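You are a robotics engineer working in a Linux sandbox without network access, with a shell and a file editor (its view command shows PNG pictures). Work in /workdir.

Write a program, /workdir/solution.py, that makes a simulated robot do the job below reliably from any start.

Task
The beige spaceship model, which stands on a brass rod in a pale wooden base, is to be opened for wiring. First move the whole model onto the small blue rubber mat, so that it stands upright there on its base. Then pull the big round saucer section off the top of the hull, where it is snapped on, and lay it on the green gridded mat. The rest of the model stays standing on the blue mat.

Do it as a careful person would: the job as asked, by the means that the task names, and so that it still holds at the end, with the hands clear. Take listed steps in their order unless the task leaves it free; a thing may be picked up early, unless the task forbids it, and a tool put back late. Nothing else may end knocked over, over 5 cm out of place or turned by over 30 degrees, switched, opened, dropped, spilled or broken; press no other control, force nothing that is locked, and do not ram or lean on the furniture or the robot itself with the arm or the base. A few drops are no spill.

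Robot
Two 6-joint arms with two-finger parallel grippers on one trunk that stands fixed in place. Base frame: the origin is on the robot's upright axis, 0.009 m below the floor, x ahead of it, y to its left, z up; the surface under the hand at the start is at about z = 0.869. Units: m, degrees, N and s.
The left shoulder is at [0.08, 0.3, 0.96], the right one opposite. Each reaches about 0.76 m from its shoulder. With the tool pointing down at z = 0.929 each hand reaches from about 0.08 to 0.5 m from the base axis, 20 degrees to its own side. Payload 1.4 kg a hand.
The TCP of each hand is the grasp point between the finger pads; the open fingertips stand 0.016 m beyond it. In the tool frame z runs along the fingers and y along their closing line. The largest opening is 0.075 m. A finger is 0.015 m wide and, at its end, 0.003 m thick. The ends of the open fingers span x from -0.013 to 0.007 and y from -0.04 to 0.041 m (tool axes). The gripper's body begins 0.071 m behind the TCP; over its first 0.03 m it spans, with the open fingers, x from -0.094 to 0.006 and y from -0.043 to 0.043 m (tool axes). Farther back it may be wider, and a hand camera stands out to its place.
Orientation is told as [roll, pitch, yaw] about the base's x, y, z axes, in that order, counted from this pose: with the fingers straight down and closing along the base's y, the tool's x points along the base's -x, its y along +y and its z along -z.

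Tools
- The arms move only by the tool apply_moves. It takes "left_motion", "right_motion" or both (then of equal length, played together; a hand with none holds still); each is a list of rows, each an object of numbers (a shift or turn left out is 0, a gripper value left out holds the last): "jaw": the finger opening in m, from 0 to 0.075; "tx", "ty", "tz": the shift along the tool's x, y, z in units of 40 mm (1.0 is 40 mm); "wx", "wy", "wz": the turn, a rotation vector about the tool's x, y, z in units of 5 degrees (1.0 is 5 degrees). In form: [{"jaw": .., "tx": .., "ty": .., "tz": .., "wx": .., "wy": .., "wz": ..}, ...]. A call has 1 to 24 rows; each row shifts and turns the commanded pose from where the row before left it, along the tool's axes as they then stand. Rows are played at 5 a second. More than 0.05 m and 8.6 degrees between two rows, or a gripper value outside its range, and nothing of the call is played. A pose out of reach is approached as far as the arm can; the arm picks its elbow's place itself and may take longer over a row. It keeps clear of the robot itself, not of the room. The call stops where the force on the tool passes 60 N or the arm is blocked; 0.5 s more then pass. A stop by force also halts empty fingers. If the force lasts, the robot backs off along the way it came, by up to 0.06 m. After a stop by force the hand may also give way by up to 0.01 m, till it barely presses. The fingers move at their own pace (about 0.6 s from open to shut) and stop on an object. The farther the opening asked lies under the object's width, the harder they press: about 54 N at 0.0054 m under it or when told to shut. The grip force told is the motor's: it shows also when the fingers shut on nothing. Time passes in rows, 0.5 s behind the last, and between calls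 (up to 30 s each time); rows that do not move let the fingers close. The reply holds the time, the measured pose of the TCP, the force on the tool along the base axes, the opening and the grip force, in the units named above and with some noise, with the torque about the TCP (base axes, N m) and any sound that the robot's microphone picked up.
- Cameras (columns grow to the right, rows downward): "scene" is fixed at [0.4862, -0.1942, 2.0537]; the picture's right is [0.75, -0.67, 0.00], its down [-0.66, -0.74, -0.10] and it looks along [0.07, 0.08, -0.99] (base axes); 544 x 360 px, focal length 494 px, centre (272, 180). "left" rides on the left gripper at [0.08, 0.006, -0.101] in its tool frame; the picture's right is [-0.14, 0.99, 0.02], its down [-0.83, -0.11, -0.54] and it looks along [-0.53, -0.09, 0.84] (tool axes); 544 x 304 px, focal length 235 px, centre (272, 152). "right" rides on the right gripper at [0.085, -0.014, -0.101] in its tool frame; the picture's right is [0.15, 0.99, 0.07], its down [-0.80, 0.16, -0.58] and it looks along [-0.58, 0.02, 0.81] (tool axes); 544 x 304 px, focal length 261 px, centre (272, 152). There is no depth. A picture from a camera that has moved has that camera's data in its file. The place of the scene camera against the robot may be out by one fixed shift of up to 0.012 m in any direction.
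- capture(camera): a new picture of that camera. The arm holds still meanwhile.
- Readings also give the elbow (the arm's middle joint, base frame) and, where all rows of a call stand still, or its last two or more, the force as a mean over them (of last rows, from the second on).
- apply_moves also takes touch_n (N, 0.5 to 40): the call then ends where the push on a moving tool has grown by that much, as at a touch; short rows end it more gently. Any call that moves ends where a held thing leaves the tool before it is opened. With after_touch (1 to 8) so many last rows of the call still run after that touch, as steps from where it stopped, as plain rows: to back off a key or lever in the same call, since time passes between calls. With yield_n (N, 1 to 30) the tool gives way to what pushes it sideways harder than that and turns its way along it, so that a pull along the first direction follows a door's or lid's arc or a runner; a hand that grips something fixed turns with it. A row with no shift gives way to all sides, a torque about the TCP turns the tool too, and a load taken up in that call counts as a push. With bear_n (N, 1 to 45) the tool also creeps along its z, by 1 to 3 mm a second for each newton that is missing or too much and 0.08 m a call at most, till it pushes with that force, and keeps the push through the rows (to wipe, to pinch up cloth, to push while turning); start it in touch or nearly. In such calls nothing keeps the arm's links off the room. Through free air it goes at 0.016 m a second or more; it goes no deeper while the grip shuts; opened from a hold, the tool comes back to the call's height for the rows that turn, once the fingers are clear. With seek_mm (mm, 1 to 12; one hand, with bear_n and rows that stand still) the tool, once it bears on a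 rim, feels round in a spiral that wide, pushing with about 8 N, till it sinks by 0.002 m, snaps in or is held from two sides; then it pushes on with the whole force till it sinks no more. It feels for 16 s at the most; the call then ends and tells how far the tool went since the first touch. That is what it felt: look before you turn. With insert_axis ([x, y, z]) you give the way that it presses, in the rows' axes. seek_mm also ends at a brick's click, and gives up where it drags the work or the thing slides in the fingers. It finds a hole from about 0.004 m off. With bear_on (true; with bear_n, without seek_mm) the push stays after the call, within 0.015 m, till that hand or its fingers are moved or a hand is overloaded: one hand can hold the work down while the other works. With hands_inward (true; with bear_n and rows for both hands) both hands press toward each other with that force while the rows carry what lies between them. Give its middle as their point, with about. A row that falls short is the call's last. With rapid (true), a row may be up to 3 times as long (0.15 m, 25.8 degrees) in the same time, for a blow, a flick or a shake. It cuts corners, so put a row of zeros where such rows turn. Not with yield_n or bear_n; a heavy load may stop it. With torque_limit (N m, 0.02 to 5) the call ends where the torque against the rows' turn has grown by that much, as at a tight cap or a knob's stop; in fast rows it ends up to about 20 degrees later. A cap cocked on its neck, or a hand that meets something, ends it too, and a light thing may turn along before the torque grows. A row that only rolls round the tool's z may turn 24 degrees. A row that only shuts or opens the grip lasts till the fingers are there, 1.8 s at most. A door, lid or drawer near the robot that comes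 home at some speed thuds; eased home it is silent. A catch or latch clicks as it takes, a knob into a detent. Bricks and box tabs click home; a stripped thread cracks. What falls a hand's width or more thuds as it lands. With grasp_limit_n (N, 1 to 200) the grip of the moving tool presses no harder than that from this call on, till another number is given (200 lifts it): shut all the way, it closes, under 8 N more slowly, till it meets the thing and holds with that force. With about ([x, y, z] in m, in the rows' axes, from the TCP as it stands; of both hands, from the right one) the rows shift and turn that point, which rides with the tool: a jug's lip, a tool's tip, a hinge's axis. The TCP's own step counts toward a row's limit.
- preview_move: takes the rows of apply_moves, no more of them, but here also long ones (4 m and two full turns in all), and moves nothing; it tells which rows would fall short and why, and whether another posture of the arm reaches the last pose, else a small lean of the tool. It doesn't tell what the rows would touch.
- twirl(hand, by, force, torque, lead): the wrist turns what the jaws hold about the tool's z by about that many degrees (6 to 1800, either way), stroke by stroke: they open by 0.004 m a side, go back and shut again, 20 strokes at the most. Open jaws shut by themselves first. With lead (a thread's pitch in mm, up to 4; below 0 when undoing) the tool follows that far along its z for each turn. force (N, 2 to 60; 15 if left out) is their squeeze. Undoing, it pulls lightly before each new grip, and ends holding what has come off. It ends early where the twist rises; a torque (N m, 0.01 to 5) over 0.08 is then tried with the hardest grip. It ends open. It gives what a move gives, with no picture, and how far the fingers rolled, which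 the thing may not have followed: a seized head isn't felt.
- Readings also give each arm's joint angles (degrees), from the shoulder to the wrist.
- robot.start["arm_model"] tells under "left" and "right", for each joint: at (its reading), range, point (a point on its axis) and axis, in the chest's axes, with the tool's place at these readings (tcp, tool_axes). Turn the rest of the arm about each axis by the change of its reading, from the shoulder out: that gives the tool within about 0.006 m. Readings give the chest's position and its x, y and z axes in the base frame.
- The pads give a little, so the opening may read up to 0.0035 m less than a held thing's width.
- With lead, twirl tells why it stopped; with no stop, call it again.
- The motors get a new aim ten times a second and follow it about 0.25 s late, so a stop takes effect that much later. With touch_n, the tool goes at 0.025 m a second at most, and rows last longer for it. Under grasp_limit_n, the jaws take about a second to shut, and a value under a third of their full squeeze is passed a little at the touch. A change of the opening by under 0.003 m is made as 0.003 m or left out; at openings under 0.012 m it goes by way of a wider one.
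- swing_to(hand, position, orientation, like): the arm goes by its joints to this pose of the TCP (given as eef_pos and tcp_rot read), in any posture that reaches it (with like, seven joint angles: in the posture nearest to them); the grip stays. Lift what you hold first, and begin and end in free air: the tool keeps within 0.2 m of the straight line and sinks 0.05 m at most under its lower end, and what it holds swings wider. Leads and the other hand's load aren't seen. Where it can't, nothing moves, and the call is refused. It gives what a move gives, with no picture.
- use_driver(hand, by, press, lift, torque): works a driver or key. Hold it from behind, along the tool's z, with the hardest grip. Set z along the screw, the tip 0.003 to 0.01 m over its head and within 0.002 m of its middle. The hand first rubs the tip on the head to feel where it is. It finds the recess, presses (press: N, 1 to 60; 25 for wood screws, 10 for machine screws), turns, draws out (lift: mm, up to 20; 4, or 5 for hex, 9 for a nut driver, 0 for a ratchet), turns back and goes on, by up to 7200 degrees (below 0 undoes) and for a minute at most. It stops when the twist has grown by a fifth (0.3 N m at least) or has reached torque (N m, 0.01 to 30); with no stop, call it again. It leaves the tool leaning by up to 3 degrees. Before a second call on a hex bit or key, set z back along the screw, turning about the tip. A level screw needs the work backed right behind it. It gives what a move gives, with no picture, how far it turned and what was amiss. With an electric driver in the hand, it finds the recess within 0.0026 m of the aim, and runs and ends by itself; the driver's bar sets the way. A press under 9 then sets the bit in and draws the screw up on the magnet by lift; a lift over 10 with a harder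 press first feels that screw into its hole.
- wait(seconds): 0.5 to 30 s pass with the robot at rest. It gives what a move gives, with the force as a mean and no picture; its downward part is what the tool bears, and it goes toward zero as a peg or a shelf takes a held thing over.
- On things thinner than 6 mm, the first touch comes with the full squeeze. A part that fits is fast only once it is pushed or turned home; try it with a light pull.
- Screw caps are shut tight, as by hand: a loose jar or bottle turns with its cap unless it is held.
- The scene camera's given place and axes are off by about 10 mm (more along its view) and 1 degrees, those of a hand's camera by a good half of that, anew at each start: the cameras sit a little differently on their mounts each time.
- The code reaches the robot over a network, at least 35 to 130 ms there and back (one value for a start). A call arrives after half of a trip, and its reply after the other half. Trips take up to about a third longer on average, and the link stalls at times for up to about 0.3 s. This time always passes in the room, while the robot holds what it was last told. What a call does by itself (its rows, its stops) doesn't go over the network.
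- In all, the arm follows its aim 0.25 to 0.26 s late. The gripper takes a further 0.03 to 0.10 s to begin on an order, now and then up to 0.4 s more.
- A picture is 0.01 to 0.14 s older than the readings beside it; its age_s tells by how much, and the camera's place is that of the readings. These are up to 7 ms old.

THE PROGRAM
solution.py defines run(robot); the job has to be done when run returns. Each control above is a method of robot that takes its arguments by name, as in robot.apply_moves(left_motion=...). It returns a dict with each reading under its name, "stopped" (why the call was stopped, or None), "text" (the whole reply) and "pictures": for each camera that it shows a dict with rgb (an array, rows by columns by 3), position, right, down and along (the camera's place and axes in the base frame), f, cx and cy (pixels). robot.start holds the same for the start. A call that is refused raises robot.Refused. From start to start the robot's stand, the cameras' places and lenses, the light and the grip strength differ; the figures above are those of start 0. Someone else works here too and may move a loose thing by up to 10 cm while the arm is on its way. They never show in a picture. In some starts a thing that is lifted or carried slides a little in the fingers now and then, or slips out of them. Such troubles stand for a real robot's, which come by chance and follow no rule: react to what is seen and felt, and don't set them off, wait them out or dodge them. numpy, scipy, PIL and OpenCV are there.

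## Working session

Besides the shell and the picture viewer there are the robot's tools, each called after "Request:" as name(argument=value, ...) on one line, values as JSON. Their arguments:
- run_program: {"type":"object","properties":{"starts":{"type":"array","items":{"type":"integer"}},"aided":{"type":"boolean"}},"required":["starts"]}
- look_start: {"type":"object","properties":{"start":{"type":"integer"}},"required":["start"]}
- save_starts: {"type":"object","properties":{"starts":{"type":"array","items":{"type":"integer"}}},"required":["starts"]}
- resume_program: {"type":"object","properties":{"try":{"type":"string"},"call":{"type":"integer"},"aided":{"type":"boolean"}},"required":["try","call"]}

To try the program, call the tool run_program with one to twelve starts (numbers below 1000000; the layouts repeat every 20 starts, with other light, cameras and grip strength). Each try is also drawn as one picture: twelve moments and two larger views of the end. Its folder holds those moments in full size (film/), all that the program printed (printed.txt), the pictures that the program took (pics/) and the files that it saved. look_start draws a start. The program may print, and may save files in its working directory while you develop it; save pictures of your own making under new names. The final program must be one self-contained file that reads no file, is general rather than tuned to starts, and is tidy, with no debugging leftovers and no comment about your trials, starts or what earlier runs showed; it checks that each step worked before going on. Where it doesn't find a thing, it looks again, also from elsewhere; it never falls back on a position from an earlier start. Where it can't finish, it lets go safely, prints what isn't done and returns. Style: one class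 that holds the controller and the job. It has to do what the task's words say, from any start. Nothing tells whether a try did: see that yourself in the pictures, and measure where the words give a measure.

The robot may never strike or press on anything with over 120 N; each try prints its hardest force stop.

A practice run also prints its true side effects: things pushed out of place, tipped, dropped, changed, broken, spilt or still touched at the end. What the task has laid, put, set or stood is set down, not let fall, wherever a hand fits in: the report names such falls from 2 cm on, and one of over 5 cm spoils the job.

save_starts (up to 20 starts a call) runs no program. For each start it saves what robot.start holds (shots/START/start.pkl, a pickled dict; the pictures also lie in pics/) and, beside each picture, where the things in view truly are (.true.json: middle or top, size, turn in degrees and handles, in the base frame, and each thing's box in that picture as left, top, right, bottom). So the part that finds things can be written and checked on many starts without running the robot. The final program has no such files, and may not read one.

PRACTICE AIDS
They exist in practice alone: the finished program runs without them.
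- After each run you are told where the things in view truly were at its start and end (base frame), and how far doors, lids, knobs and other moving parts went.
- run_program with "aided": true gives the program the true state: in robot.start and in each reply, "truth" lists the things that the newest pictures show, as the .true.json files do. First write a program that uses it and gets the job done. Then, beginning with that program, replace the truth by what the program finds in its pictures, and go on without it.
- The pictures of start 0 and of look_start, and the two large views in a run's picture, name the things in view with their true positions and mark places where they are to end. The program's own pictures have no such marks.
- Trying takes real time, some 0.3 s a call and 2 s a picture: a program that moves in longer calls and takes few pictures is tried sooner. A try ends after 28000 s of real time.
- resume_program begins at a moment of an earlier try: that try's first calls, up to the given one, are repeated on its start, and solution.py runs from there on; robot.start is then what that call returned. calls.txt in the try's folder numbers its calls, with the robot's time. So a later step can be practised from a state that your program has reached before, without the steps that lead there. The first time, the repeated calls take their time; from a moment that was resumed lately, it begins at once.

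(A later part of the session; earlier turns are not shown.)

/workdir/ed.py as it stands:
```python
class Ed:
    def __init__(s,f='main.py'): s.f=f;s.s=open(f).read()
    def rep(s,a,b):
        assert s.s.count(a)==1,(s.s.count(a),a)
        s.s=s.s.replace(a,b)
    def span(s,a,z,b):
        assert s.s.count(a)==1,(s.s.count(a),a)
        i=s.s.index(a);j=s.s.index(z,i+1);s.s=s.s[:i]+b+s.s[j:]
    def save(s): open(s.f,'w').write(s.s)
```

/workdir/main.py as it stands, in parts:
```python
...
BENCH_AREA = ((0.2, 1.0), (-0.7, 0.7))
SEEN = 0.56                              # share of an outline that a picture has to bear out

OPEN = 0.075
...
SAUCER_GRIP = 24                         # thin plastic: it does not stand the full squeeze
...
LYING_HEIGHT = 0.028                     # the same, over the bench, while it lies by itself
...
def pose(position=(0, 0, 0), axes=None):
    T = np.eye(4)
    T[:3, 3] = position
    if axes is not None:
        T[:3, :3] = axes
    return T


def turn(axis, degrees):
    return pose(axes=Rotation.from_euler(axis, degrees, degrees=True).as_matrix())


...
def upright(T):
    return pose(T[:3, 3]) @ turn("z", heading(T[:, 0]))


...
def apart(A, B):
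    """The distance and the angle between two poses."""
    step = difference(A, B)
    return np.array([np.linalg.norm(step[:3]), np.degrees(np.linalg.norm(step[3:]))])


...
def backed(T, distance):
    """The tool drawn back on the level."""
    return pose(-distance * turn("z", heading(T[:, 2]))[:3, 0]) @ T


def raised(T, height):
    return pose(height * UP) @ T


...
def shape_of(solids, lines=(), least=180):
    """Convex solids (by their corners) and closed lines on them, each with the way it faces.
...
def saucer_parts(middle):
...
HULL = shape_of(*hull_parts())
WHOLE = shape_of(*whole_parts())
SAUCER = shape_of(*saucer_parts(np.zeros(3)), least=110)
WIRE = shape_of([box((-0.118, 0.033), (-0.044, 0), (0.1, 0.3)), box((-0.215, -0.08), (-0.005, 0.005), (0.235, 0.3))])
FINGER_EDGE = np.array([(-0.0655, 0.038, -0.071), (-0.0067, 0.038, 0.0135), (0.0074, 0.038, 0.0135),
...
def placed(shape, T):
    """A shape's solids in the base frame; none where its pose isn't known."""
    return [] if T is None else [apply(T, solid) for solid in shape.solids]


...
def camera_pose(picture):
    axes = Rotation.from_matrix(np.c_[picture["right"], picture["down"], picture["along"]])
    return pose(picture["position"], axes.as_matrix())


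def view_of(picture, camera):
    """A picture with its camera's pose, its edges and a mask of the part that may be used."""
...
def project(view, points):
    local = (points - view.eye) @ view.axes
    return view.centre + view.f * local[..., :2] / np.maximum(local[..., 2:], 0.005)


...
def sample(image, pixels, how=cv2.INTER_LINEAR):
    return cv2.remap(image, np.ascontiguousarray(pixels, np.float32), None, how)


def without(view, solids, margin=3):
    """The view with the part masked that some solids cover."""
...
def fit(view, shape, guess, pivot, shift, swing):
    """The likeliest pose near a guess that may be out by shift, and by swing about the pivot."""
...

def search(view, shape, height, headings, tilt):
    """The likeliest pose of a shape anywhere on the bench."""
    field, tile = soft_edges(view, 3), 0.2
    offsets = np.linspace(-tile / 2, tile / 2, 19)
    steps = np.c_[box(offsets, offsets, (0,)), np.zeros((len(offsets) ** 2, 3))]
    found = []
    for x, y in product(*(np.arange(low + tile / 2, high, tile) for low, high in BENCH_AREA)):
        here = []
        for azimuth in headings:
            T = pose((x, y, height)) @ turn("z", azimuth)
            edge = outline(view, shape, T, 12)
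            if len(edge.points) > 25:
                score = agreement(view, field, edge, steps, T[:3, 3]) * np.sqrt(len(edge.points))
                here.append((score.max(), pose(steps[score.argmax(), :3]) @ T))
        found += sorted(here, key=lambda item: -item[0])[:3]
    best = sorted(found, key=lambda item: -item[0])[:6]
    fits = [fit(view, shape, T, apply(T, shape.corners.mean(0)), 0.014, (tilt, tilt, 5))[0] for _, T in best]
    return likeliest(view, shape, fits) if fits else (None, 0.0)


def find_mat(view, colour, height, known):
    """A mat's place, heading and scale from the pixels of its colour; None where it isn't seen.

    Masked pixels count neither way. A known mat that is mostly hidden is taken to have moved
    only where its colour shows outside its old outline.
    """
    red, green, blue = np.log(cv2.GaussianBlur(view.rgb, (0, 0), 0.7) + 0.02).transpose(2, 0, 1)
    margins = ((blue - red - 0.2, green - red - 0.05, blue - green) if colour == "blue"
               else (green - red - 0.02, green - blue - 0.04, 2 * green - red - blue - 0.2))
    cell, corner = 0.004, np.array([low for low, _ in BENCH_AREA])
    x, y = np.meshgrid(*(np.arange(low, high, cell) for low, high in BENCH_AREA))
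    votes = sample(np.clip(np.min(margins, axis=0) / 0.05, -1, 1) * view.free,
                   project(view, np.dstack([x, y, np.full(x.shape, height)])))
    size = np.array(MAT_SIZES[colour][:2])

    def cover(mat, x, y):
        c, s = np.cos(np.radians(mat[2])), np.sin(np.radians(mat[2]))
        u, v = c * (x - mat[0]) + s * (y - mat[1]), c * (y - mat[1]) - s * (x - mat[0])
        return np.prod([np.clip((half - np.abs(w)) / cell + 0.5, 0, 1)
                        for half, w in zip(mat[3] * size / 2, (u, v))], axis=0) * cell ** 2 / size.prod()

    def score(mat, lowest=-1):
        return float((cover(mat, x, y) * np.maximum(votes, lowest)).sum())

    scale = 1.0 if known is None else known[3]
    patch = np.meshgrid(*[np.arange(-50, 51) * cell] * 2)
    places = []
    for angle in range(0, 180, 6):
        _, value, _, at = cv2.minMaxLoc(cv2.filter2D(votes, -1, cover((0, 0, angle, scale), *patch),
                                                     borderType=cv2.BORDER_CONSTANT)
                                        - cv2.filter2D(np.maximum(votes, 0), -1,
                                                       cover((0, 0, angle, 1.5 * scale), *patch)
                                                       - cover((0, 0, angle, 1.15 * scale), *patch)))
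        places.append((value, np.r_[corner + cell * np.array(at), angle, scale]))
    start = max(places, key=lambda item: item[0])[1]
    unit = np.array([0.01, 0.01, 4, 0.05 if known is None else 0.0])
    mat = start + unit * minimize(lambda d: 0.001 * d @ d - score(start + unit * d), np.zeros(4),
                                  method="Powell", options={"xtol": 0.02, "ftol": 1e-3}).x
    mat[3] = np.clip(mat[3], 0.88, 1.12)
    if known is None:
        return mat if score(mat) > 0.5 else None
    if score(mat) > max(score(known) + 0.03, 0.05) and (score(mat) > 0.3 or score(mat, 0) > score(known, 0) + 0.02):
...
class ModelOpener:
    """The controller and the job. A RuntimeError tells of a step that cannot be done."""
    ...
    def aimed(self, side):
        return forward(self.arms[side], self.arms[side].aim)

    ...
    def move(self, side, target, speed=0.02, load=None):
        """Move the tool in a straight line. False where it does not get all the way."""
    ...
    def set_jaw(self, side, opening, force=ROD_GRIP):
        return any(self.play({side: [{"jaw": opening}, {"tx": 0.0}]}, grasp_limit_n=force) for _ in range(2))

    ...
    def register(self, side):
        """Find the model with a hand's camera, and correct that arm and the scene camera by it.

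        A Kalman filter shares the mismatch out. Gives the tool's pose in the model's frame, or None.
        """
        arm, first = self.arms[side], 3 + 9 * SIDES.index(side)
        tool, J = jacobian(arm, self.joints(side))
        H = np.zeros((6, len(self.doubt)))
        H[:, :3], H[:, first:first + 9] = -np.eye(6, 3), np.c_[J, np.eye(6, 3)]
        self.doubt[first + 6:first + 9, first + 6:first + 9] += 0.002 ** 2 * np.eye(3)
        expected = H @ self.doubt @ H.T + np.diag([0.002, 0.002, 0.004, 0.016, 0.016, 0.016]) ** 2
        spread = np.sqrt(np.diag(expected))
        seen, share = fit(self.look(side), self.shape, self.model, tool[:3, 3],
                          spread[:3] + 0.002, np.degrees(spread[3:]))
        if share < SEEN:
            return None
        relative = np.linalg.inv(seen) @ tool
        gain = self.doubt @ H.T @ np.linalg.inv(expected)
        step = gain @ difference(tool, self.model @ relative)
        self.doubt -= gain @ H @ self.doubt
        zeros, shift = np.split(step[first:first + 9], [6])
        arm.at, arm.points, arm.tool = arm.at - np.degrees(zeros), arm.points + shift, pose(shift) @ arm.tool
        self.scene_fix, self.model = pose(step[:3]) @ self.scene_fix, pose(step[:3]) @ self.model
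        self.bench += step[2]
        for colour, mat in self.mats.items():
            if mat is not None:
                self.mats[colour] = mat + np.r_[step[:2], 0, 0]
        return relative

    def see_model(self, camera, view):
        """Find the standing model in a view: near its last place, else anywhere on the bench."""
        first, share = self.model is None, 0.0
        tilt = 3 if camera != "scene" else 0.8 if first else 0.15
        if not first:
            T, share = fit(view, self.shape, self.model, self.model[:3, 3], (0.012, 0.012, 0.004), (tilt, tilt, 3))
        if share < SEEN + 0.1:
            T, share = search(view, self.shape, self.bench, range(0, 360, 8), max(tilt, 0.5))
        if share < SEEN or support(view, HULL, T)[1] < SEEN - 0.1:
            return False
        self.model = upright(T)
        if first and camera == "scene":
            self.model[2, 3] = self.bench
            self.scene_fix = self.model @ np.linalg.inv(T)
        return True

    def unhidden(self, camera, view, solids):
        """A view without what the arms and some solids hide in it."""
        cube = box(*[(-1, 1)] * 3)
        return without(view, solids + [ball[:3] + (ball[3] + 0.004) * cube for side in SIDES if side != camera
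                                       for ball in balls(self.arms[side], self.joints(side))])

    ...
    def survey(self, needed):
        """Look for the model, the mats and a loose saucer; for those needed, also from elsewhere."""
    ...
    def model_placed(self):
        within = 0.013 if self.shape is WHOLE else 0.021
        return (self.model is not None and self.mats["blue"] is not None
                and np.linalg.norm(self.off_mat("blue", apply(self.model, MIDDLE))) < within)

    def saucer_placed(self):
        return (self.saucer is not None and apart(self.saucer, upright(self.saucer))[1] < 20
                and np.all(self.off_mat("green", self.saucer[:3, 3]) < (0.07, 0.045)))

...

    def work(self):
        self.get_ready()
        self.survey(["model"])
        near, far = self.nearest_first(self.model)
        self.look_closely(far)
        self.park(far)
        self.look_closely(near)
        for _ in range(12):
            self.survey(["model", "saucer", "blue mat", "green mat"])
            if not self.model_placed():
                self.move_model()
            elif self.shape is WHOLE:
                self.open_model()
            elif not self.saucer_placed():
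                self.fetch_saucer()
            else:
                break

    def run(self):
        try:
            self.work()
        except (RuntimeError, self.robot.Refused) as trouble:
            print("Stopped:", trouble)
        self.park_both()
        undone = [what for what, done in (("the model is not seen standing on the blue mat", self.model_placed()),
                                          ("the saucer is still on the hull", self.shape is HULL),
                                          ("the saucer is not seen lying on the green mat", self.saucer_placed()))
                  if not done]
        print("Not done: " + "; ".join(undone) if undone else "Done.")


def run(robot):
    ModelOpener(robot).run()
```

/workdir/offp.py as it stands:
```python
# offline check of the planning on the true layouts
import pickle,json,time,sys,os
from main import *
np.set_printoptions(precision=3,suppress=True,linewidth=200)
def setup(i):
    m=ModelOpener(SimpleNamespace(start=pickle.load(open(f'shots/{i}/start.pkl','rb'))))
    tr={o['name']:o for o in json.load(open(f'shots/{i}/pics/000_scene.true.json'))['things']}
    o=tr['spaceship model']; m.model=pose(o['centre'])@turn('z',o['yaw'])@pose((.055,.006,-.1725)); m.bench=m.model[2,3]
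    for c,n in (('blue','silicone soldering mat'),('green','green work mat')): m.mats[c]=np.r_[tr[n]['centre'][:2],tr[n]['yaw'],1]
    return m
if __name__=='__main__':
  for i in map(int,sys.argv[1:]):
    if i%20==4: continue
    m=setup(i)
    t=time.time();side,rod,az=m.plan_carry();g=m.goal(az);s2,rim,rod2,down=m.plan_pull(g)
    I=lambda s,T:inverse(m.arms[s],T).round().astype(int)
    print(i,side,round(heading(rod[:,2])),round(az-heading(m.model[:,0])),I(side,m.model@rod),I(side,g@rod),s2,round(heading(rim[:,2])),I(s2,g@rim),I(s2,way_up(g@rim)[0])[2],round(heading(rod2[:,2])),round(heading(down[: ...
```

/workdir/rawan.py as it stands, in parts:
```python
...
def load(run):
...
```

Request:
run_program(starts=[49,50,51,52], aided=true)

```text
start 49: the program ran to its end; ended at 579 s after 291 calls; force stops 0; side effects: led board was pushed out of place; led board was pushed out of place; picture: runs/026_start49/film.png
truly, at the start (base frame, m): spaceship model middle [0.707, 0.184, 1.024], turned -89.0 degrees; soldering mat top [0.484, 0.306, 0.855], turned -83.0 degrees; silicone soldering mat middle [0.484, 0.306, 0.854], turned -89.0 degrees; green work mat middle [0.421, -0.066, 0.853], turned -89.0 degrees; black lead middle [0.661, -0.213, 0.856]; barrel plug middle [0.65, -0.432, 0.857], turned -154.0 degrees; red lead middle [0.67, -0.212, 0.855]; long clip jaw middle [0.673, -0.222, 0.858], turned to -0.0 degrees (shut 0.0, open 22.0); long crocodile clip middle [0.67, -0.21, 0.854], turned -78.0 degrees; blue led board middle [0.519, -0.591, 0.857], turned -38.0 degrees; red clip lead middle [0.727, -0.143, 0.853]; wiring note middle [0.689, -0.051, 0.852], its own corners [[0.586, 0.01, 0.852], [0.591, -0.12, 0.852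], [0.791, -0.112, 0.852], [0.786, 0.018, 0.852]], 100% lying open; red led board middle [0.584, -0.672, 0.857], turned -89.0 degrees; soldering iron cord middle [0.818, -0.209, 0.89]; strip of masking tape middle [0.712, 0.297, 1.195], turned -89.0 degrees
truly, at the end (base frame, m): spaceship model middle [0.463, 0.335, 1.029], turned -49.0 degrees; blue led board middle [0.446, -0.524, 0.857], turned -69.0 degrees; red led board middle [0.455, -0.576, 0.857], turned -74.0 degrees; fine yellow wire middle [0.412, 0.403, 1.108]; strip of masking tape middle [0.394, 0.425, 1.2], turned -49.0 degrees
truly, parts that move: long clip jaw turns from 0 (shut) to 22 (open) degrees: -0 at the start, -0 to -0 on the way, -0 at the end; fine current knob turns from 0 (shut) to 300 (open) degrees: 0 at the start, 0 to 0 on the way, 0 at the end; current knob turns from 0 (shut) to 300 (open) degrees: 150 at the start, 150 to 150 on the way, 150 at the end; fine voltage knob turns from 0 (shut) to 300 (open) degrees: 0 at the start, 0 to 0 on the way, 0 at the end; voltage knob turns from 0 (shut) to 300 (open) degrees: 0 at the start, 0 to 0 on the way, 0 at the end; clamp lever turns from 0 (shut) to 42 (open) degrees: -0 at the start, -0 to -0 on the way, -0 at the end
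drop at 0.6999999999999318
Not done: the saucer is not seen lying on the green mat
time 579.3

start 50: the program ran to its end; ended at 222 s after 127 calls; force stops 0; side effects: none; picture: runs/026_start50/film.png
truly, at the start (base frame, m): spaceship model middle [0.718, -0.039, 1.028], turned -88.0 degrees; soldering mat top [0.494, 0.082, 0.858], turned -82.0 degrees; green work mat middle [0.434, -0.29, 0.857], turned -88.0 degrees; silicone soldering mat middle [0.494, 0.082, 0.858], turned -88.0 degrees; soft dusting brush middle [0.555, 0.521, 0.859], turned -52.0 degrees; black lead middle [0.677, -0.427, 0.859]; wiring note middle [0.701, -0.273, 0.856], its own corners [[0.598, -0.213, 0.856], [0.604, -0.343, 0.856], [0.804, -0.334, 0.856], [0.798, -0.204, 0.856]], 100% lying open; red lead middle [0.68, -0.437, 0.859]; red paint brush middle [0.648, 0.563, 0.859], turned -96.0 degrees; red clip lead middle [0.772, -0.365, 0.859]; ribbed paint test plate middle [0.733, 0.531, 0.858], turned -81.0 degrees; barrel plug middle [0.665, -0.655, 0.861], turned -153.0 degrees; sanding block middle [0.606, 0.695, 0.87], turned -88.0 degrees
truly, at the end (base frame, m): spaceship model middle [0.467, 0.107, 1.033], turned -48.0 degrees; green work mat middle [0.431, -0.293, 0.857], turned -88.0 degrees; soft dusting brush middle [0.555, 0.521, 0.859], turned -52.0 degrees; strip of masking tape middle [0.396, 0.195, 1.203], turned -48.0 degrees; sanding block middle [0.606, 0.695, 0.87], turned -88.0 degrees; red paint brush middle [0.648, 0.563, 0.859], turned -96.0 degrees; blue led board middle [0.558, -0.81, 0.86], turned -74.0 degrees
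truly, parts that move: clamp lever turns from 0 (shut) to 42 (open) degrees: -0 at the start, -0 to -0 on the way, -0 at the end; red rocker switch turns from -12 (shut) to 12 (open) degrees: -12 at the start, -12 to -12 on the way, -12 at the end
drop at 0.4700000000000273
Stopped: no hand can take up the saucer where it lies
Not done: the saucer is not seen lying on the green mat
time 222.1

start 51: the program ran to its end; ended at 609 s after 324 calls; force stops 0; side effects: none; picture: runs/026_start51/film.png
truly, at the start (base frame, m): spaceship model middle [0.752, -0.1, 1.025], turned -96.0 degrees; soldering mat top [0.546, 0.049, 0.855], turned -90.0 degrees; green work mat middle [0.437, -0.311, 0.854], turned -96.0 degrees; silicone soldering mat middle [0.546, 0.049, 0.854], turned -96.0 degrees; soft dusting brush middle [0.659, 0.45, 0.856], turned -61.0 degrees; wiring note middle [0.704, -0.331, 0.852], its own corners [[0.61, -0.257, 0.852], [0.598, -0.387, 0.852], [0.797, -0.405, 0.852], [0.809, -0.275, 0.852]], 100% lying open; black lead middle [0.665, -0.474, 0.855]; red lead middle [0.667, -0.488, 0.855]; red clip lead middle [0.736, -0.448, 0.853]; long crocodile clip middle [0.705, -0.521, 0.855], turned -49.0 degrees; red paint brush middle [0.738, 0.447, 0.856], turned -44.0 degrees
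truly, at the end (base frame, m): spaceship model middle [0.524, 0.078, 1.029], turned -52.0 degrees; green work mat middle [0.437, -0.311, 0.854], turned -96.0 degrees; blue led board middle [0.477, -0.829, 0.857], turned -106.0 degrees; strip of masking tape middle [0.46, 0.171, 1.2], turned -52.0 degrees; fine yellow wire middle [0.477, 0.148, 1.108]; soft dusting brush middle [0.659, 0.45, 0.856], turned -61.0 degrees
truly, parts that move: clamp lever turns from 0 (shut) to 42 (open) degrees: -0 at the start, -0 to -0 on the way, -0 at the end; fine current knob turns from 0 (shut) to 300 (open) degrees: 0 at the start, 0 to 0 on the way, 0 at the end; current knob turns from 0 (shut) to 300 (open) degrees: 150 at the start, 150 to 150 on the way, 150 at the end; fine voltage knob turns from 0 (shut) to 300 (open) degrees: 0 at the start, 0 to 0 on the way, 0 at the end; voltage knob turns from 0 (shut) to 300 (open) degrees: 0 at the start, 0 to 0 on the way, 0 at the end
drop at 0.6499999999999773
Not done: the saucer is not seen lying on the green mat
time 609.3

start 52: the program ran to its end; ended at 596 s after 295 calls; force stops 0; side effects: clamp was pushed out of place; wire offcut was pushed out of place; picture: runs/026_start52/film.png
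truly, at the start (base frame, m): spaceship model middle [0.734, -0.131, 1.039], turned -95.0 degrees; soldering mat top [0.526, 0.016, 0.87], turned -89.0 degrees; green work mat middle [0.422, -0.346, 0.868], turned -95.0 degrees; silicone soldering mat middle [0.526, 0.016, 0.869], turned -95.0 degrees; soft dusting brush middle [0.654, 0.486, 0.871], turned -86.0 degrees; black lead middle [0.647, -0.509, 0.87]; red lead middle [0.652, -0.519, 0.87]
truly, at the end (base frame, m): spaceship model middle [0.5, 0.046, 1.044], turned -54.0 degrees; green work mat middle [0.422, -0.346, 0.868], turned -95.0 degrees; black lead middle [0.647, -0.509, 0.87]; red lead middle [0.652, -0.519, 0.87]; barrel plug middle [0.607, -0.736, 0.872], turned -160.0 degrees
truly, parts that move: clamp lever turns from 0 (shut) to 42 (open) degrees: -0 at the start, -0 to -0 on the way, -0 at the end; fine current knob turns from 0 (shut) to 300 (open) degrees: 0 at the start, 0 to 0 on the way, 0 at the end; current knob turns from 0 (shut) to 300 (open) degrees: 150 at the start, 150 to 150 on the way, 150 at the end; fine voltage knob turns from 0 (shut) to 300 (open) degrees: 0 at the start, 0 to 0 on the way, 0 at the end; voltage knob turns from 0 (shut) to 300 (open) degrees: 0 at the start, 0 to 0 on the way, 0 at the end
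drop at 0.6549999999999727
Not done: the saucer is not seen lying on the green mat
time 596.0
```

```bash
cd /workdir && for s in 49 50 51 52; do echo == $s; sed -n '/ lay right/,$p' runs/026_start$s/log.txt | grep -E "TRUTH moved (sau|gre)|fetch|see_saucer|set_jaw right 0.000|!!" | sed 's/  */ /g' | cut -c1-150 | head -14; done
```

```text
== 49
[101] TRUTH moved saucer section [0.485, 0.152, 1.265] [0.449, 0.005, 1.244] yaw -37.0 tilt 2 [1.21, 1.278]
[102] TRUTH moved saucer section [0.449, 0.005, 1.244] [0.648, 0.15, 0.884] yaw -43.0 tilt 173 [0.836, 0.932]
[102] !! None ['heard: thud']
[103] TRUTH moved saucer section [0.648, 0.15, 0.884] [0.64, 0.161, 0.884] yaw -48.0 tilt 166 [0.822, 0.946]
[103] set_jaw right 0.000 24 -> True err[1. 1. 6.][ 0.8 -0.5 -0.1] F[-0.5 0.5 -2.1] w0.0 g8.6
[109] see_saucer scene ns -> False T[0.45 0.005 0.882][0. 0. 0.]
[118] see_saucer scene ns -> False T[0.45 0.005 0.882][0. 0. 0.]
[120] see_saucer scene ns -> False T[0.45 0.005 0.882][0. 0. 0.]
[122] see_saucer right ns -> True T[ 0.663 -0.664 0.887][ 4.8 0.3 12.6]
[122] fetch_saucer
[128] set_jaw right 0.000 24 -> True err[-1. -1. -2.][ 0.5 0.3 -0.3] F[ 1.6 -0.4 0.4] w0.0 g41.3
[133] see_saucer scene ns -> False T[ 0.663 -0.664 0.887][ 4.8 0.3 12.6]
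[135] =fetch_saucer -> None 
[136] see_saucer scene ns -> False T[ 0.663 -0.664 0.887][ 4.8 0.3 12.6]
== 50
[105] TRUTH moved saucer section [0.487, -0.073, 1.285] [0.47, -0.178, 1.265] yaw -52.0 tilt 1 [1.231, 1.299]
[106] TRUTH moved saucer section [0.47, -0.178, 1.265] [0.551, -0.149, 0.906] yaw -52.0 tilt 158 [0.819, 0.993]
[106] !! None ['heard: thud']
[107] TRUTH moved saucer section [0.551, -0.149, 0.906] [0.559, -0.152, 0.887] yaw -56.0 tilt 174 [0.842, 0.932]
[107] set_jaw right 0.000 24 -> True err[3. 0. 6.][ 0.2 -1.3 0.1] F[ 0.4 -0.3 -0.7] w0.0 g10.3
[114] see_saucer scene ns -> False T[ 0.465 -0.174 0.887][0. 0. 0.]
[123] see_saucer scene ns -> False T[ 0.465 -0.174 0.887][0. 0. 0.]
[124] see_saucer scene ns -> False T[ 0.465 -0.174 0.887][0. 0. 0.]
[126] see_saucer right ns -> True T[ 0.765 -0.716 0.883][-5.8 7.4 0.2]
[126] fetch_saucer
== 51
[141] TRUTH moved saucer section [0.53, -0.104, 1.283] [0.475, -0.237, 1.26] yaw -58.0 tilt 2 [1.225, 1.296]
[142] TRUTH moved saucer section [0.475, -0.237, 1.26] [0.809, -0.003, 0.884] yaw -27.0 tilt 171 [0.828, 0.94]
[142] !! None ['heard: thud']
[143] set_jaw right 0.000 24 -> True err[-4. 1. 13.][-0.6 -2.4 0.3] F[1. 0.3 0.6] w0.0 g11.1
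[150] see_saucer scene ns -> False T[ 0.479 -0.237 0.885][0. 0. 0.]
[160] see_saucer scene ns -> False T[ 0.479 -0.237 0.885][0. 0. 0.]
[161] see_saucer scene ns -> False T[ 0.479 -0.237 0.885][0. 0. 0.]
[163] see_saucer right ns -> True T[0.612 0.352 0.887][-1. -0.4 11.7]
[163] fetch_saucer
[173] see_saucer scene ns -> False T[0.612 0.352 0.887][-1. -0.4 11.7]
[175] =fetch_saucer -> None 
[176] see_saucer scene ns -> False T[0.612 0.352 0.887][-1. -0.4 11.7]
[178] see_saucer scene ns -> False T[0.612 0.352 0.887][-1. -0.4 11.7]
[180] see_saucer right ns -> True T[0.612 0.352 0.887][-1.8 -0.8 13.9]
== 52
[ 95] TRUTH moved saucer section [0.499, -0.134, 1.294] [0.458, -0.276, 1.266] yaw -61.0 tilt 0 [1.234, 1.297]
[ 96] TRUTH moved saucer section [0.458, -0.276, 1.266] [0.734, -0.044, 0.899] yaw -85.0 tilt 177 [0.859, 0.939]
[ 96] !! None ['heard: thud']
[ 97] TRUTH moved saucer section [0.734, -0.044, 0.899] [0.738, -0.036, 0.899] yaw -88.0 tilt 166 [0.836, 0.961]
[ 97] set_jaw right 0.000 24 -> True err[ 2. -0. 6.][-0.3 -0.9 -0.2] F[ 1.1 0.9 -0.1] w0.0 g16.5
[104] see_saucer scene ns -> False T[ 0.457 -0.27 0.889][0. 0. 0.]
[113] see_saucer scene ns -> False T[ 0.457 -0.27 0.889][0. 0. 0.]
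[114] see_saucer scene ns -> False T[ 0.457 -0.27 0.889][0. 0. 0.]
[116] see_saucer right ns -> True T[0.724 0.418 0.889][-0.8 3. 0.3]
[116] fetch_saucer
[128] see_saucer scene ns -> False T[0.724 0.418 0.889][-0.8 3. 0.3]
[130] =fetch_saucer -> None 
[131] see_saucer scene ns -> False T[0.724 0.418 0.889][-0.8 3. 0.3]
[133] see_saucer scene ns -> False T[0.724 0.418 0.889][-0.8 3. 0.3]
```

View /workdir/runs/026_start49/film.png

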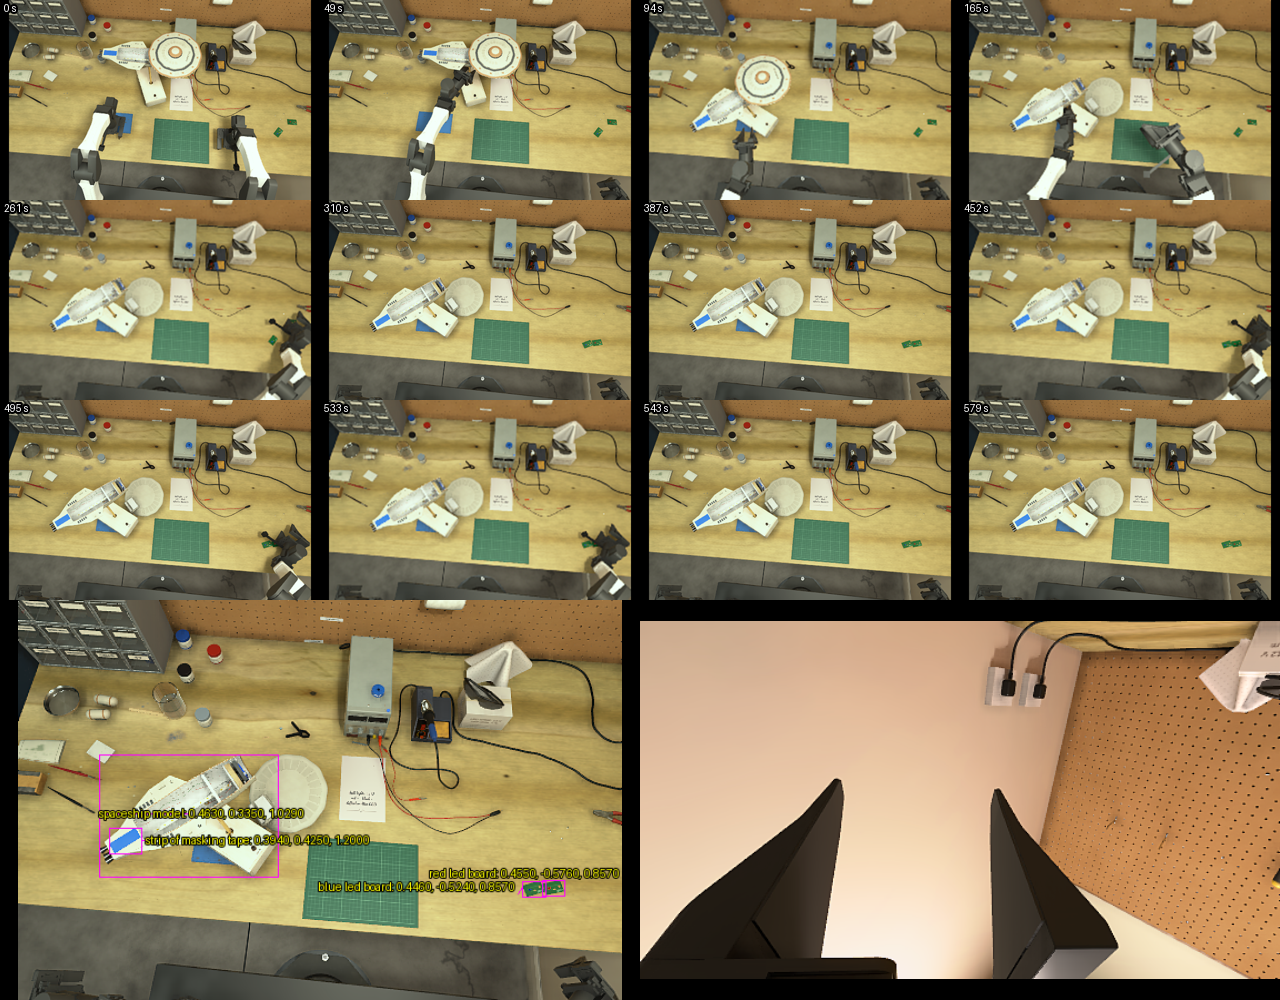

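```bash
cd /workdir && ls runs/026_start49/pics | sed -n '30,60p' | tr '\n' ' '; cat runs/026_start49/pics/$(ls runs/026_start49/pics | grep json | tail -1) | cut -c1-600; python3 - <<'E'
from PIL import Image
import glob
ims=[]
for s in (49,50,51,52):
    f=sorted(glob.glob(f'runs/026_start{s}/pics/*_scene.*g'))[-1]; ims.append(Image.open(f).convert('RGB'))
W=Image.new('RGB',(1088,720))
for i,im in enumerate(ims): W.paste(im,(i%2*544,i//2*360))
W.save('/tmp/m.png')
E
```

```text
026_left.png 029_scene.json 029_scene.png 030_left.json 030_left.png 033_scene.json 033_scene.png 034_left.json 034_left.png 045_scene.json 045_scene.png 049_scene.json 049_scene.png 051_scene.json 051_scene.png 053_scene.json 053_scene.png 055_scene.json 055_scene.png 057_scene.json 057_scene.png 059_scene.json 059_scene.png 064_scene.json 064_scene.png 070_scene.json 070_scene.png 074_scene.json 074_scene.png 075_left.json 075_left.png {"position": [0.2357, 0.0346, 1.9888], "right": [0.095, -0.9955, 0.0], "down": [-0.9333, -0.089, -0.348], "along": [0.3464, 0.033, -0.9375], "f": 383.3, "cx": 272.0, "cy": 180.0, "age_s": 0.028}
```

View /tmp/m.png

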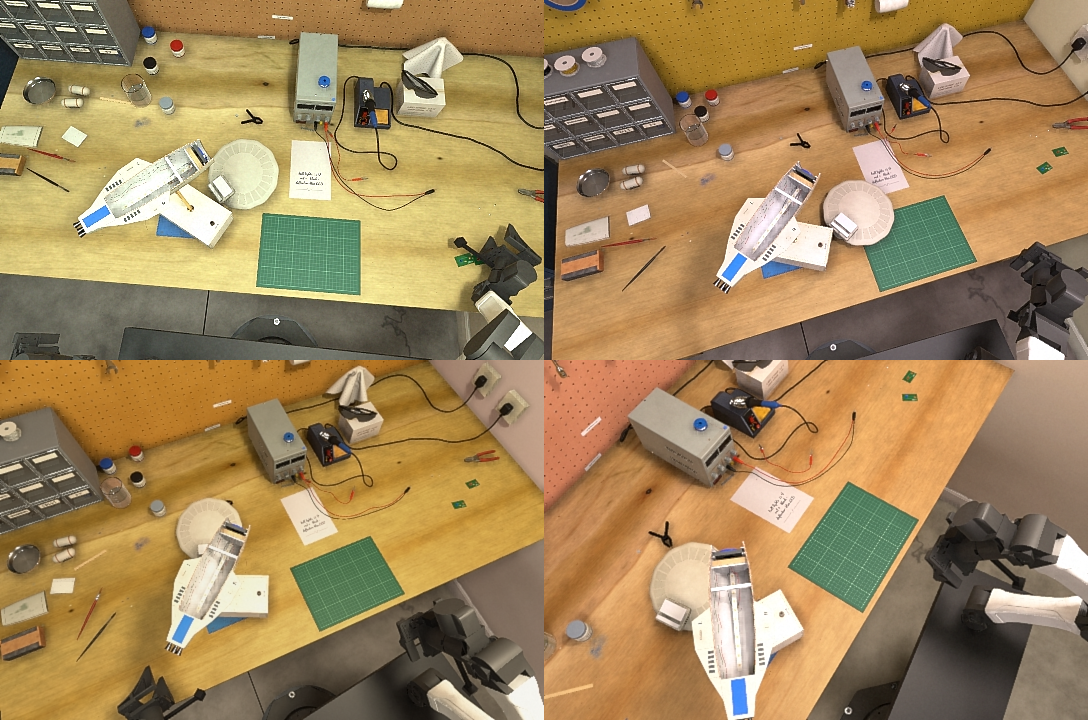

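```bash
cd /workdir && nproc && cat > offd.py <<'E'
from offp import *
import glob,re
from multiprocessing import Pool
DISC=shape_of(saucer_parts(np.zeros(3))[0][:1],least=60)
def neg(i):
    m=setup(i);p=m.robot.start['pictures']['scene'];v=view_of(p,camera_pose(p))
    v=m.unhidden('scene',v,placed(WHOLE,m.model))
    T,s=search(v,DISC,m.bench+LYING_HEIGHT,(0,11),10)
    return round(s,2)
def pos(d):
    L=open(d+'/log.txt').read()
    g=re.findall(r'see_model scene ns -> True T\[(.*?)\]\[(.*?)\] bench (\S+)',L)[-1]
    M=pose([float(x) for x in g[0].split()])@turn('z',float(g[1].split()[2]))
    f=sorted(glob.glob(d+'/pics/*_scene.png'))[-1];p=json.load(open(f[:-3]+'json'));p['rgb']=cv2.imread(f)[...,::-1]
    v=view_of(p,camera_pose(p));M2,_=fit(v,HULL,M,M[:3,3],.02,(1,1,3));v=without(v,placed(HULL,M2))
    T,s=search(v,DISC,M2[2,3]+LYING_HEIGHT,(0,11),10)
    return d[5:],round(s,2),(T[:2,3]+M[:2,3]-M2[:2,3]).round(2).tolist(),round(apart(T,upright(T))[1])
if __name__=='__main__':
  cv2.setNumThreads(1)
  with Pool(4) as P:
    print(P.map(neg,[i for i in range(41) if i%20!=4]))
    for r in P.map(pos,sorted(glob.glob('runs/02[56]_*'))): print(r)
E
OMP_NUM_THREADS=1 OPENBLAS_NUM_THREADS=1 timeout 550 python3 offd.py | sed 's/np.float[0-9]*//g'
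```

```text
2
[(0.49), 0.0, 0.0, 0.0, (0.45), (0.67), 0.0, 0.0, 0.0, 0.0, (0.42), 0.0, 0.0, 0.0, 0.0, 0.0, (0.45), 0.0, 0.0, 0.0, (0.58), 0.0, 0.0, 0.0, 0.0, 0.0, (0.28), 0.0, (0.72), 0.0, 0.0, (0.48), (0.49), (0.43), 0.0, (0.33), 0.0, (0.57), 0.0]multiprocessing.pool.RemoteTraceback: 
"""
Traceback (most recent call last):
  File "/workdir/offd.py", line 17, in pos
    return d[5:],round(s,2),(T[:2,3]+M[:2,3]-M2[:2,3]).round(2).tolist(),round(apart(T,upright(T))[1])
                             ~^^^^^^
TypeError: 'NoneType' object is not subscriptable
"""

The above exception was the direct cause of the following exception:

Traceback (most recent call last):
  File "/workdir/offd.py", line 22, in <module>
    for r in P.map(pos,sorted(glob.glob('runs/02[56]_*'))): print(r)
             ~~~~~^^^^^^^^^^^^^^^^^^^^^^^^^^^^^^^^^^^^^^^^
TypeError: 'NoneType' object is not subscriptable
```

```bash
cd /workdir && python3 - <<'E'
from ed import Ed
e=Ed()
e.rep('''WIRE = shape_of(''','''DISC = shape_of(SAUCER.solids[:1], least=55)  # the saucer, whichever side is up
WIRE = shape_of(''')
e.rep('''SEEN = 0.56 ''','''CELL = 0.004                             # of the grid laid over the bench
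SEEN = 0.56 ''')
e.rep('''def find_mat(view, colour, height, known):''','''def bench_grid(height):
    x, y = np.meshgrid(*(np.arange(low, high, CELL) for low, high in BENCH_AREA))
    return np.dstack([x, y, np.full(x.shape, height)])


def find_disc(view, height):
    """The pose of a saucer that lies anywhere: a round patch, paler than the bench; or None."""
    grid = bench_grid(height)
    pixels = project(view, grid)
    rgb, free = sample(cv2.GaussianBlur(view.rgb, (0, 0), 1.2), pixels), sample(view.free, pixels) > 0
    if not free.any():
        return None
    paleness = rgb.min(2) / (rgb.max(2) + 0.3)
    votes = np.sign(paleness - np.median(paleness[free]) - 0.06) * free
    radius = np.hypot(*np.meshgrid(*[np.arange(-40, 41) * CELL] * 2))
    kernel = np.where(radius < 0.105, 1.0, -0.3 * ((radius > 0.12) & (radius < 0.15)))
    score = cv2.filter2D(votes, -1, kernel, borderType=cv2.BORDER_CONSTANT)
    for _ in range(4):
        place = grid.reshape(-1, 3)[score.argmax()]
        T, share = fit(view, DISC, pose(place), place, (0.015, 0.015, 0.004), (9, 9, 8))
        inside = free & (np.linalg.norm(grid - T[:3, 3], axis=2) < 0.1)
        DBG.append((round(float(share),2),round(float(votes[inside].mean()),2),int(inside.sum())))
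        if share > SEEN + 0.15 and votes[inside].sum() > 0.5 * max(inside.sum(), 1000):
            return T
        score[np.linalg.norm(grid - place, axis=2) < 0.08] = -np.inf
    return None


def find_mat(view, colour, height, known):''')
e.rep('''    cell, corner = 0.004, np.array([low for low, _ in BENCH_AREA])
    x, y = np.meshgrid(*(np.arange(low, high, cell) for low, high in BENCH_AREA))
    votes = sample(np.clip(np.min(margins, axis=0) / 0.05, -1, 1) * view.free,
                   project(view, np.dstack([x, y, np.full(x.shape, height)])))
''','''    grid = bench_grid(height)
    votes = sample(np.clip(np.min(margins, axis=0) / 0.05, -1, 1) * view.free, project(view, grid))
''')
e.rep('''(half - np.abs(w)) / cell + 0.5''','''(half - np.abs(w)) / CELL + 0.5''')
e.rep('''axis=0) * cell ** 2''','''axis=0) * CELL ** 2''')
e.rep('''(cover(mat, x, y) * np.maximum(votes, lowest))''','''(cover(mat, grid[..., 0], grid[..., 1]) * np.maximum(votes, lowest))''')
e.rep('''np.arange(-50, 51) * cell]''','''np.arange(-50, 51) * CELL]''')
e.rep('''np.r_[corner + cell * np.array(at), angle, scale]''','''np.r_[grid[at[1], at[0], :2], angle, scale]''')
e.save()
e=Ed('offd.py')
e.rep('''DISC=shape_of(saucer_parts(np.zeros(3))[0][:1],least=60)''','''import main as MM
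MM.DBG=[]''')
e.rep('''    T,s=search(v,DISC,m.bench+LYING_HEIGHT,(0,11),10)
    return round(s,2)''','''    MM.DBG.clear();T=find_disc(v,m.bench+LYING_HEIGHT)
    return max(MM.DBG)[:2] if T is None else ('FALSE',i,MM.DBG[-1])''')
e.rep('''    T,s=search(v,DISC,M2[2,3]+LYING_HEIGHT,(0,11),10)
    return d[5:],round(s,2),''','''    MM.DBG.clear();T=find_disc(v,M2[2,3]+LYING_HEIGHT)
    if T is None: return d,MM.DBG[:]
    return d[5:],MM.DBG[:],''')
e.save()
E
OMP_NUM_THREADS=1 OPENBLAS_NUM_THREADS=1 timeout 550 python3 -W ignore offd.py | sed 's/np.float[0-9]*//g'
```

```text
[(0.43, 0.37), (0.44, 0.3), (0.5, 0.94), (0.27, 0.02), (0.37, 0.28), (0.45, 0.28), (0.42, 0.86), (0.38, 0.74), (0.47, 1.0), (0.4, 0.35), (0.69, 0.48), (0.39, 0.9), (0.43, 0.34), (0.39, 0.78), (0.42, 0.49), (0.58, 0.64), (0.58, 0.59), (0.29, 0.67), (0.34, 1.0), (0.49, 0.83), (0.41, 0.25), (0.43, 0.62), (0.48, 0.67), (0.52, 0.92), (0.55, -0.02), (0.36, 0.8), (0.58, 0.67), (0.42, 1.0), (0.51, 0.6), (0.37, 0.53), (0.41, 0.96), (0.5, 0.91), (0.52, 0.98), (0.45, 0.63), (0.51, 0.72), (0.49, 0.59), (0.38, 1.0), (0.64, 0.74), (0.54, 0.68)]
('025_start16', [(0.91, 1.0, 1965)], [0.43, -0.32], 4)
('025_start19', [(0.16, 1.0, 1871), (0.92, 0.93, 1970)], [0.44, -0.36], 7)
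('025_start26', [(0.91, 0.88, 1960)], [0.42, -0.16], 6)
('025_start33', [(0.9, 1.0, 1956)], [0.41, -0.11], 5)
('025_start41', [(0.92, 0.9, 1963)], [0.48, -0.06], 5)
('025_start8', [(0.91, 0.9, 1960)], [0.44, -0.35], 5)
('026_start49', [(0.87, 1.0, 1962)], [0.65, 0.16], 11)
('026_start50', [(0.86, 1.0, 1954)], [0.56, -0.15], 6)
('runs/026_start51', [(0.39, 1.0, 1962), (0.41, 1.0, 1964), (0.66, 1.0, 1217), (0.25, 0.94, 1833)])
('026_start52', [(0.43, 1.0, 1961), (0.41, 0.97, 1962), (0.77, 1.0, 1465)], [0.76, -0.04], 10)
```

```bash
cd /workdir && python3 - <<'E'
from ed import Ed
e=Ed()
e.rep('''        DBG.append((round(float(share),2),round(float(votes[inside].mean()),2),int(inside.sum())))
''','')
e.rep('share > SEEN + 0.15 and votes','share > SEEN + 0.2 and votes')
e.rep('''        if share < SEEN:
            T, share = search(view, SAUCER, self.bench + LYING_HEIGHT, (0, 11), 8)
        if share >= SEEN:
            self.saucer = T
        return share >= SEEN
''','''        if share < SEEN:
            T = find_disc(view, self.bench + LYING_HEIGHT)
        if T is not None:
            self.saucer = T
        return T is not None
''')
e.span('''        for _ in range(12):
            self.survey(''','''    def run(self):''','''        tries = {self.move_model: 6, self.open_model: 5, self.fetch_saucer: 3}
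        while tries.get(step := self.next_step()):
            tries[step] -= 1
            step()

''')
e.rep('''    def work(self):
''','''    def next_step(self):
        """Look how things stand. Gives the first step that is still to do, or None."""
        self.survey(["model", "saucer", "blue mat", "green mat"])
        if not self.model_placed():
            return self.move_model
        if self.shape is WHOLE:
            return self.open_model
        return None if self.saucer_placed() else self.fetch_saucer

    def work(self):
''')
e.rep('''def search(view, shape, height, headings, tilt):
    """The likeliest pose of a shape anywhere on the bench."""''','''def search(view, shape, height, tilt):
    """The likeliest pose of the standing model anywhere on the bench."""''')
e.rep('for azimuth in headings:','for azimuth in range(0, 360, 8):')
e.rep('self.bench, range(0, 360, 8), max(tilt, 0.5))','self.bench, max(tilt, 0.5))')
e.save()
E
cat > t3.py <<'E'
_bring0=ModelOpener.bring
def _bring(self,side,down):
    if getattr(self,"_once",0): return _bring0(self,side,down)
    self._once=1
    _bring0(self,side,down)
    k=int(self.reading["time"]*10)%3
    print("drop kind",k)
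    self.move(side,pose(((0.08,-0.03,0.01),(0.0,-0.12,0.02),(0.0,-0.08,0.17))[k])@down,0.018)
    self.set_jaw(side,OPEN); self.move(side,backed(self.aimed(side),0.07)); self.move(side,raised(self.aimed(side),0.07)); self.set_jaw(side,0.0,SAUCER_GRIP)
ModelOpener.bring=_bring
E
cat main.py dbg.py t3.py > solution.py
```

```text
(no output)
```

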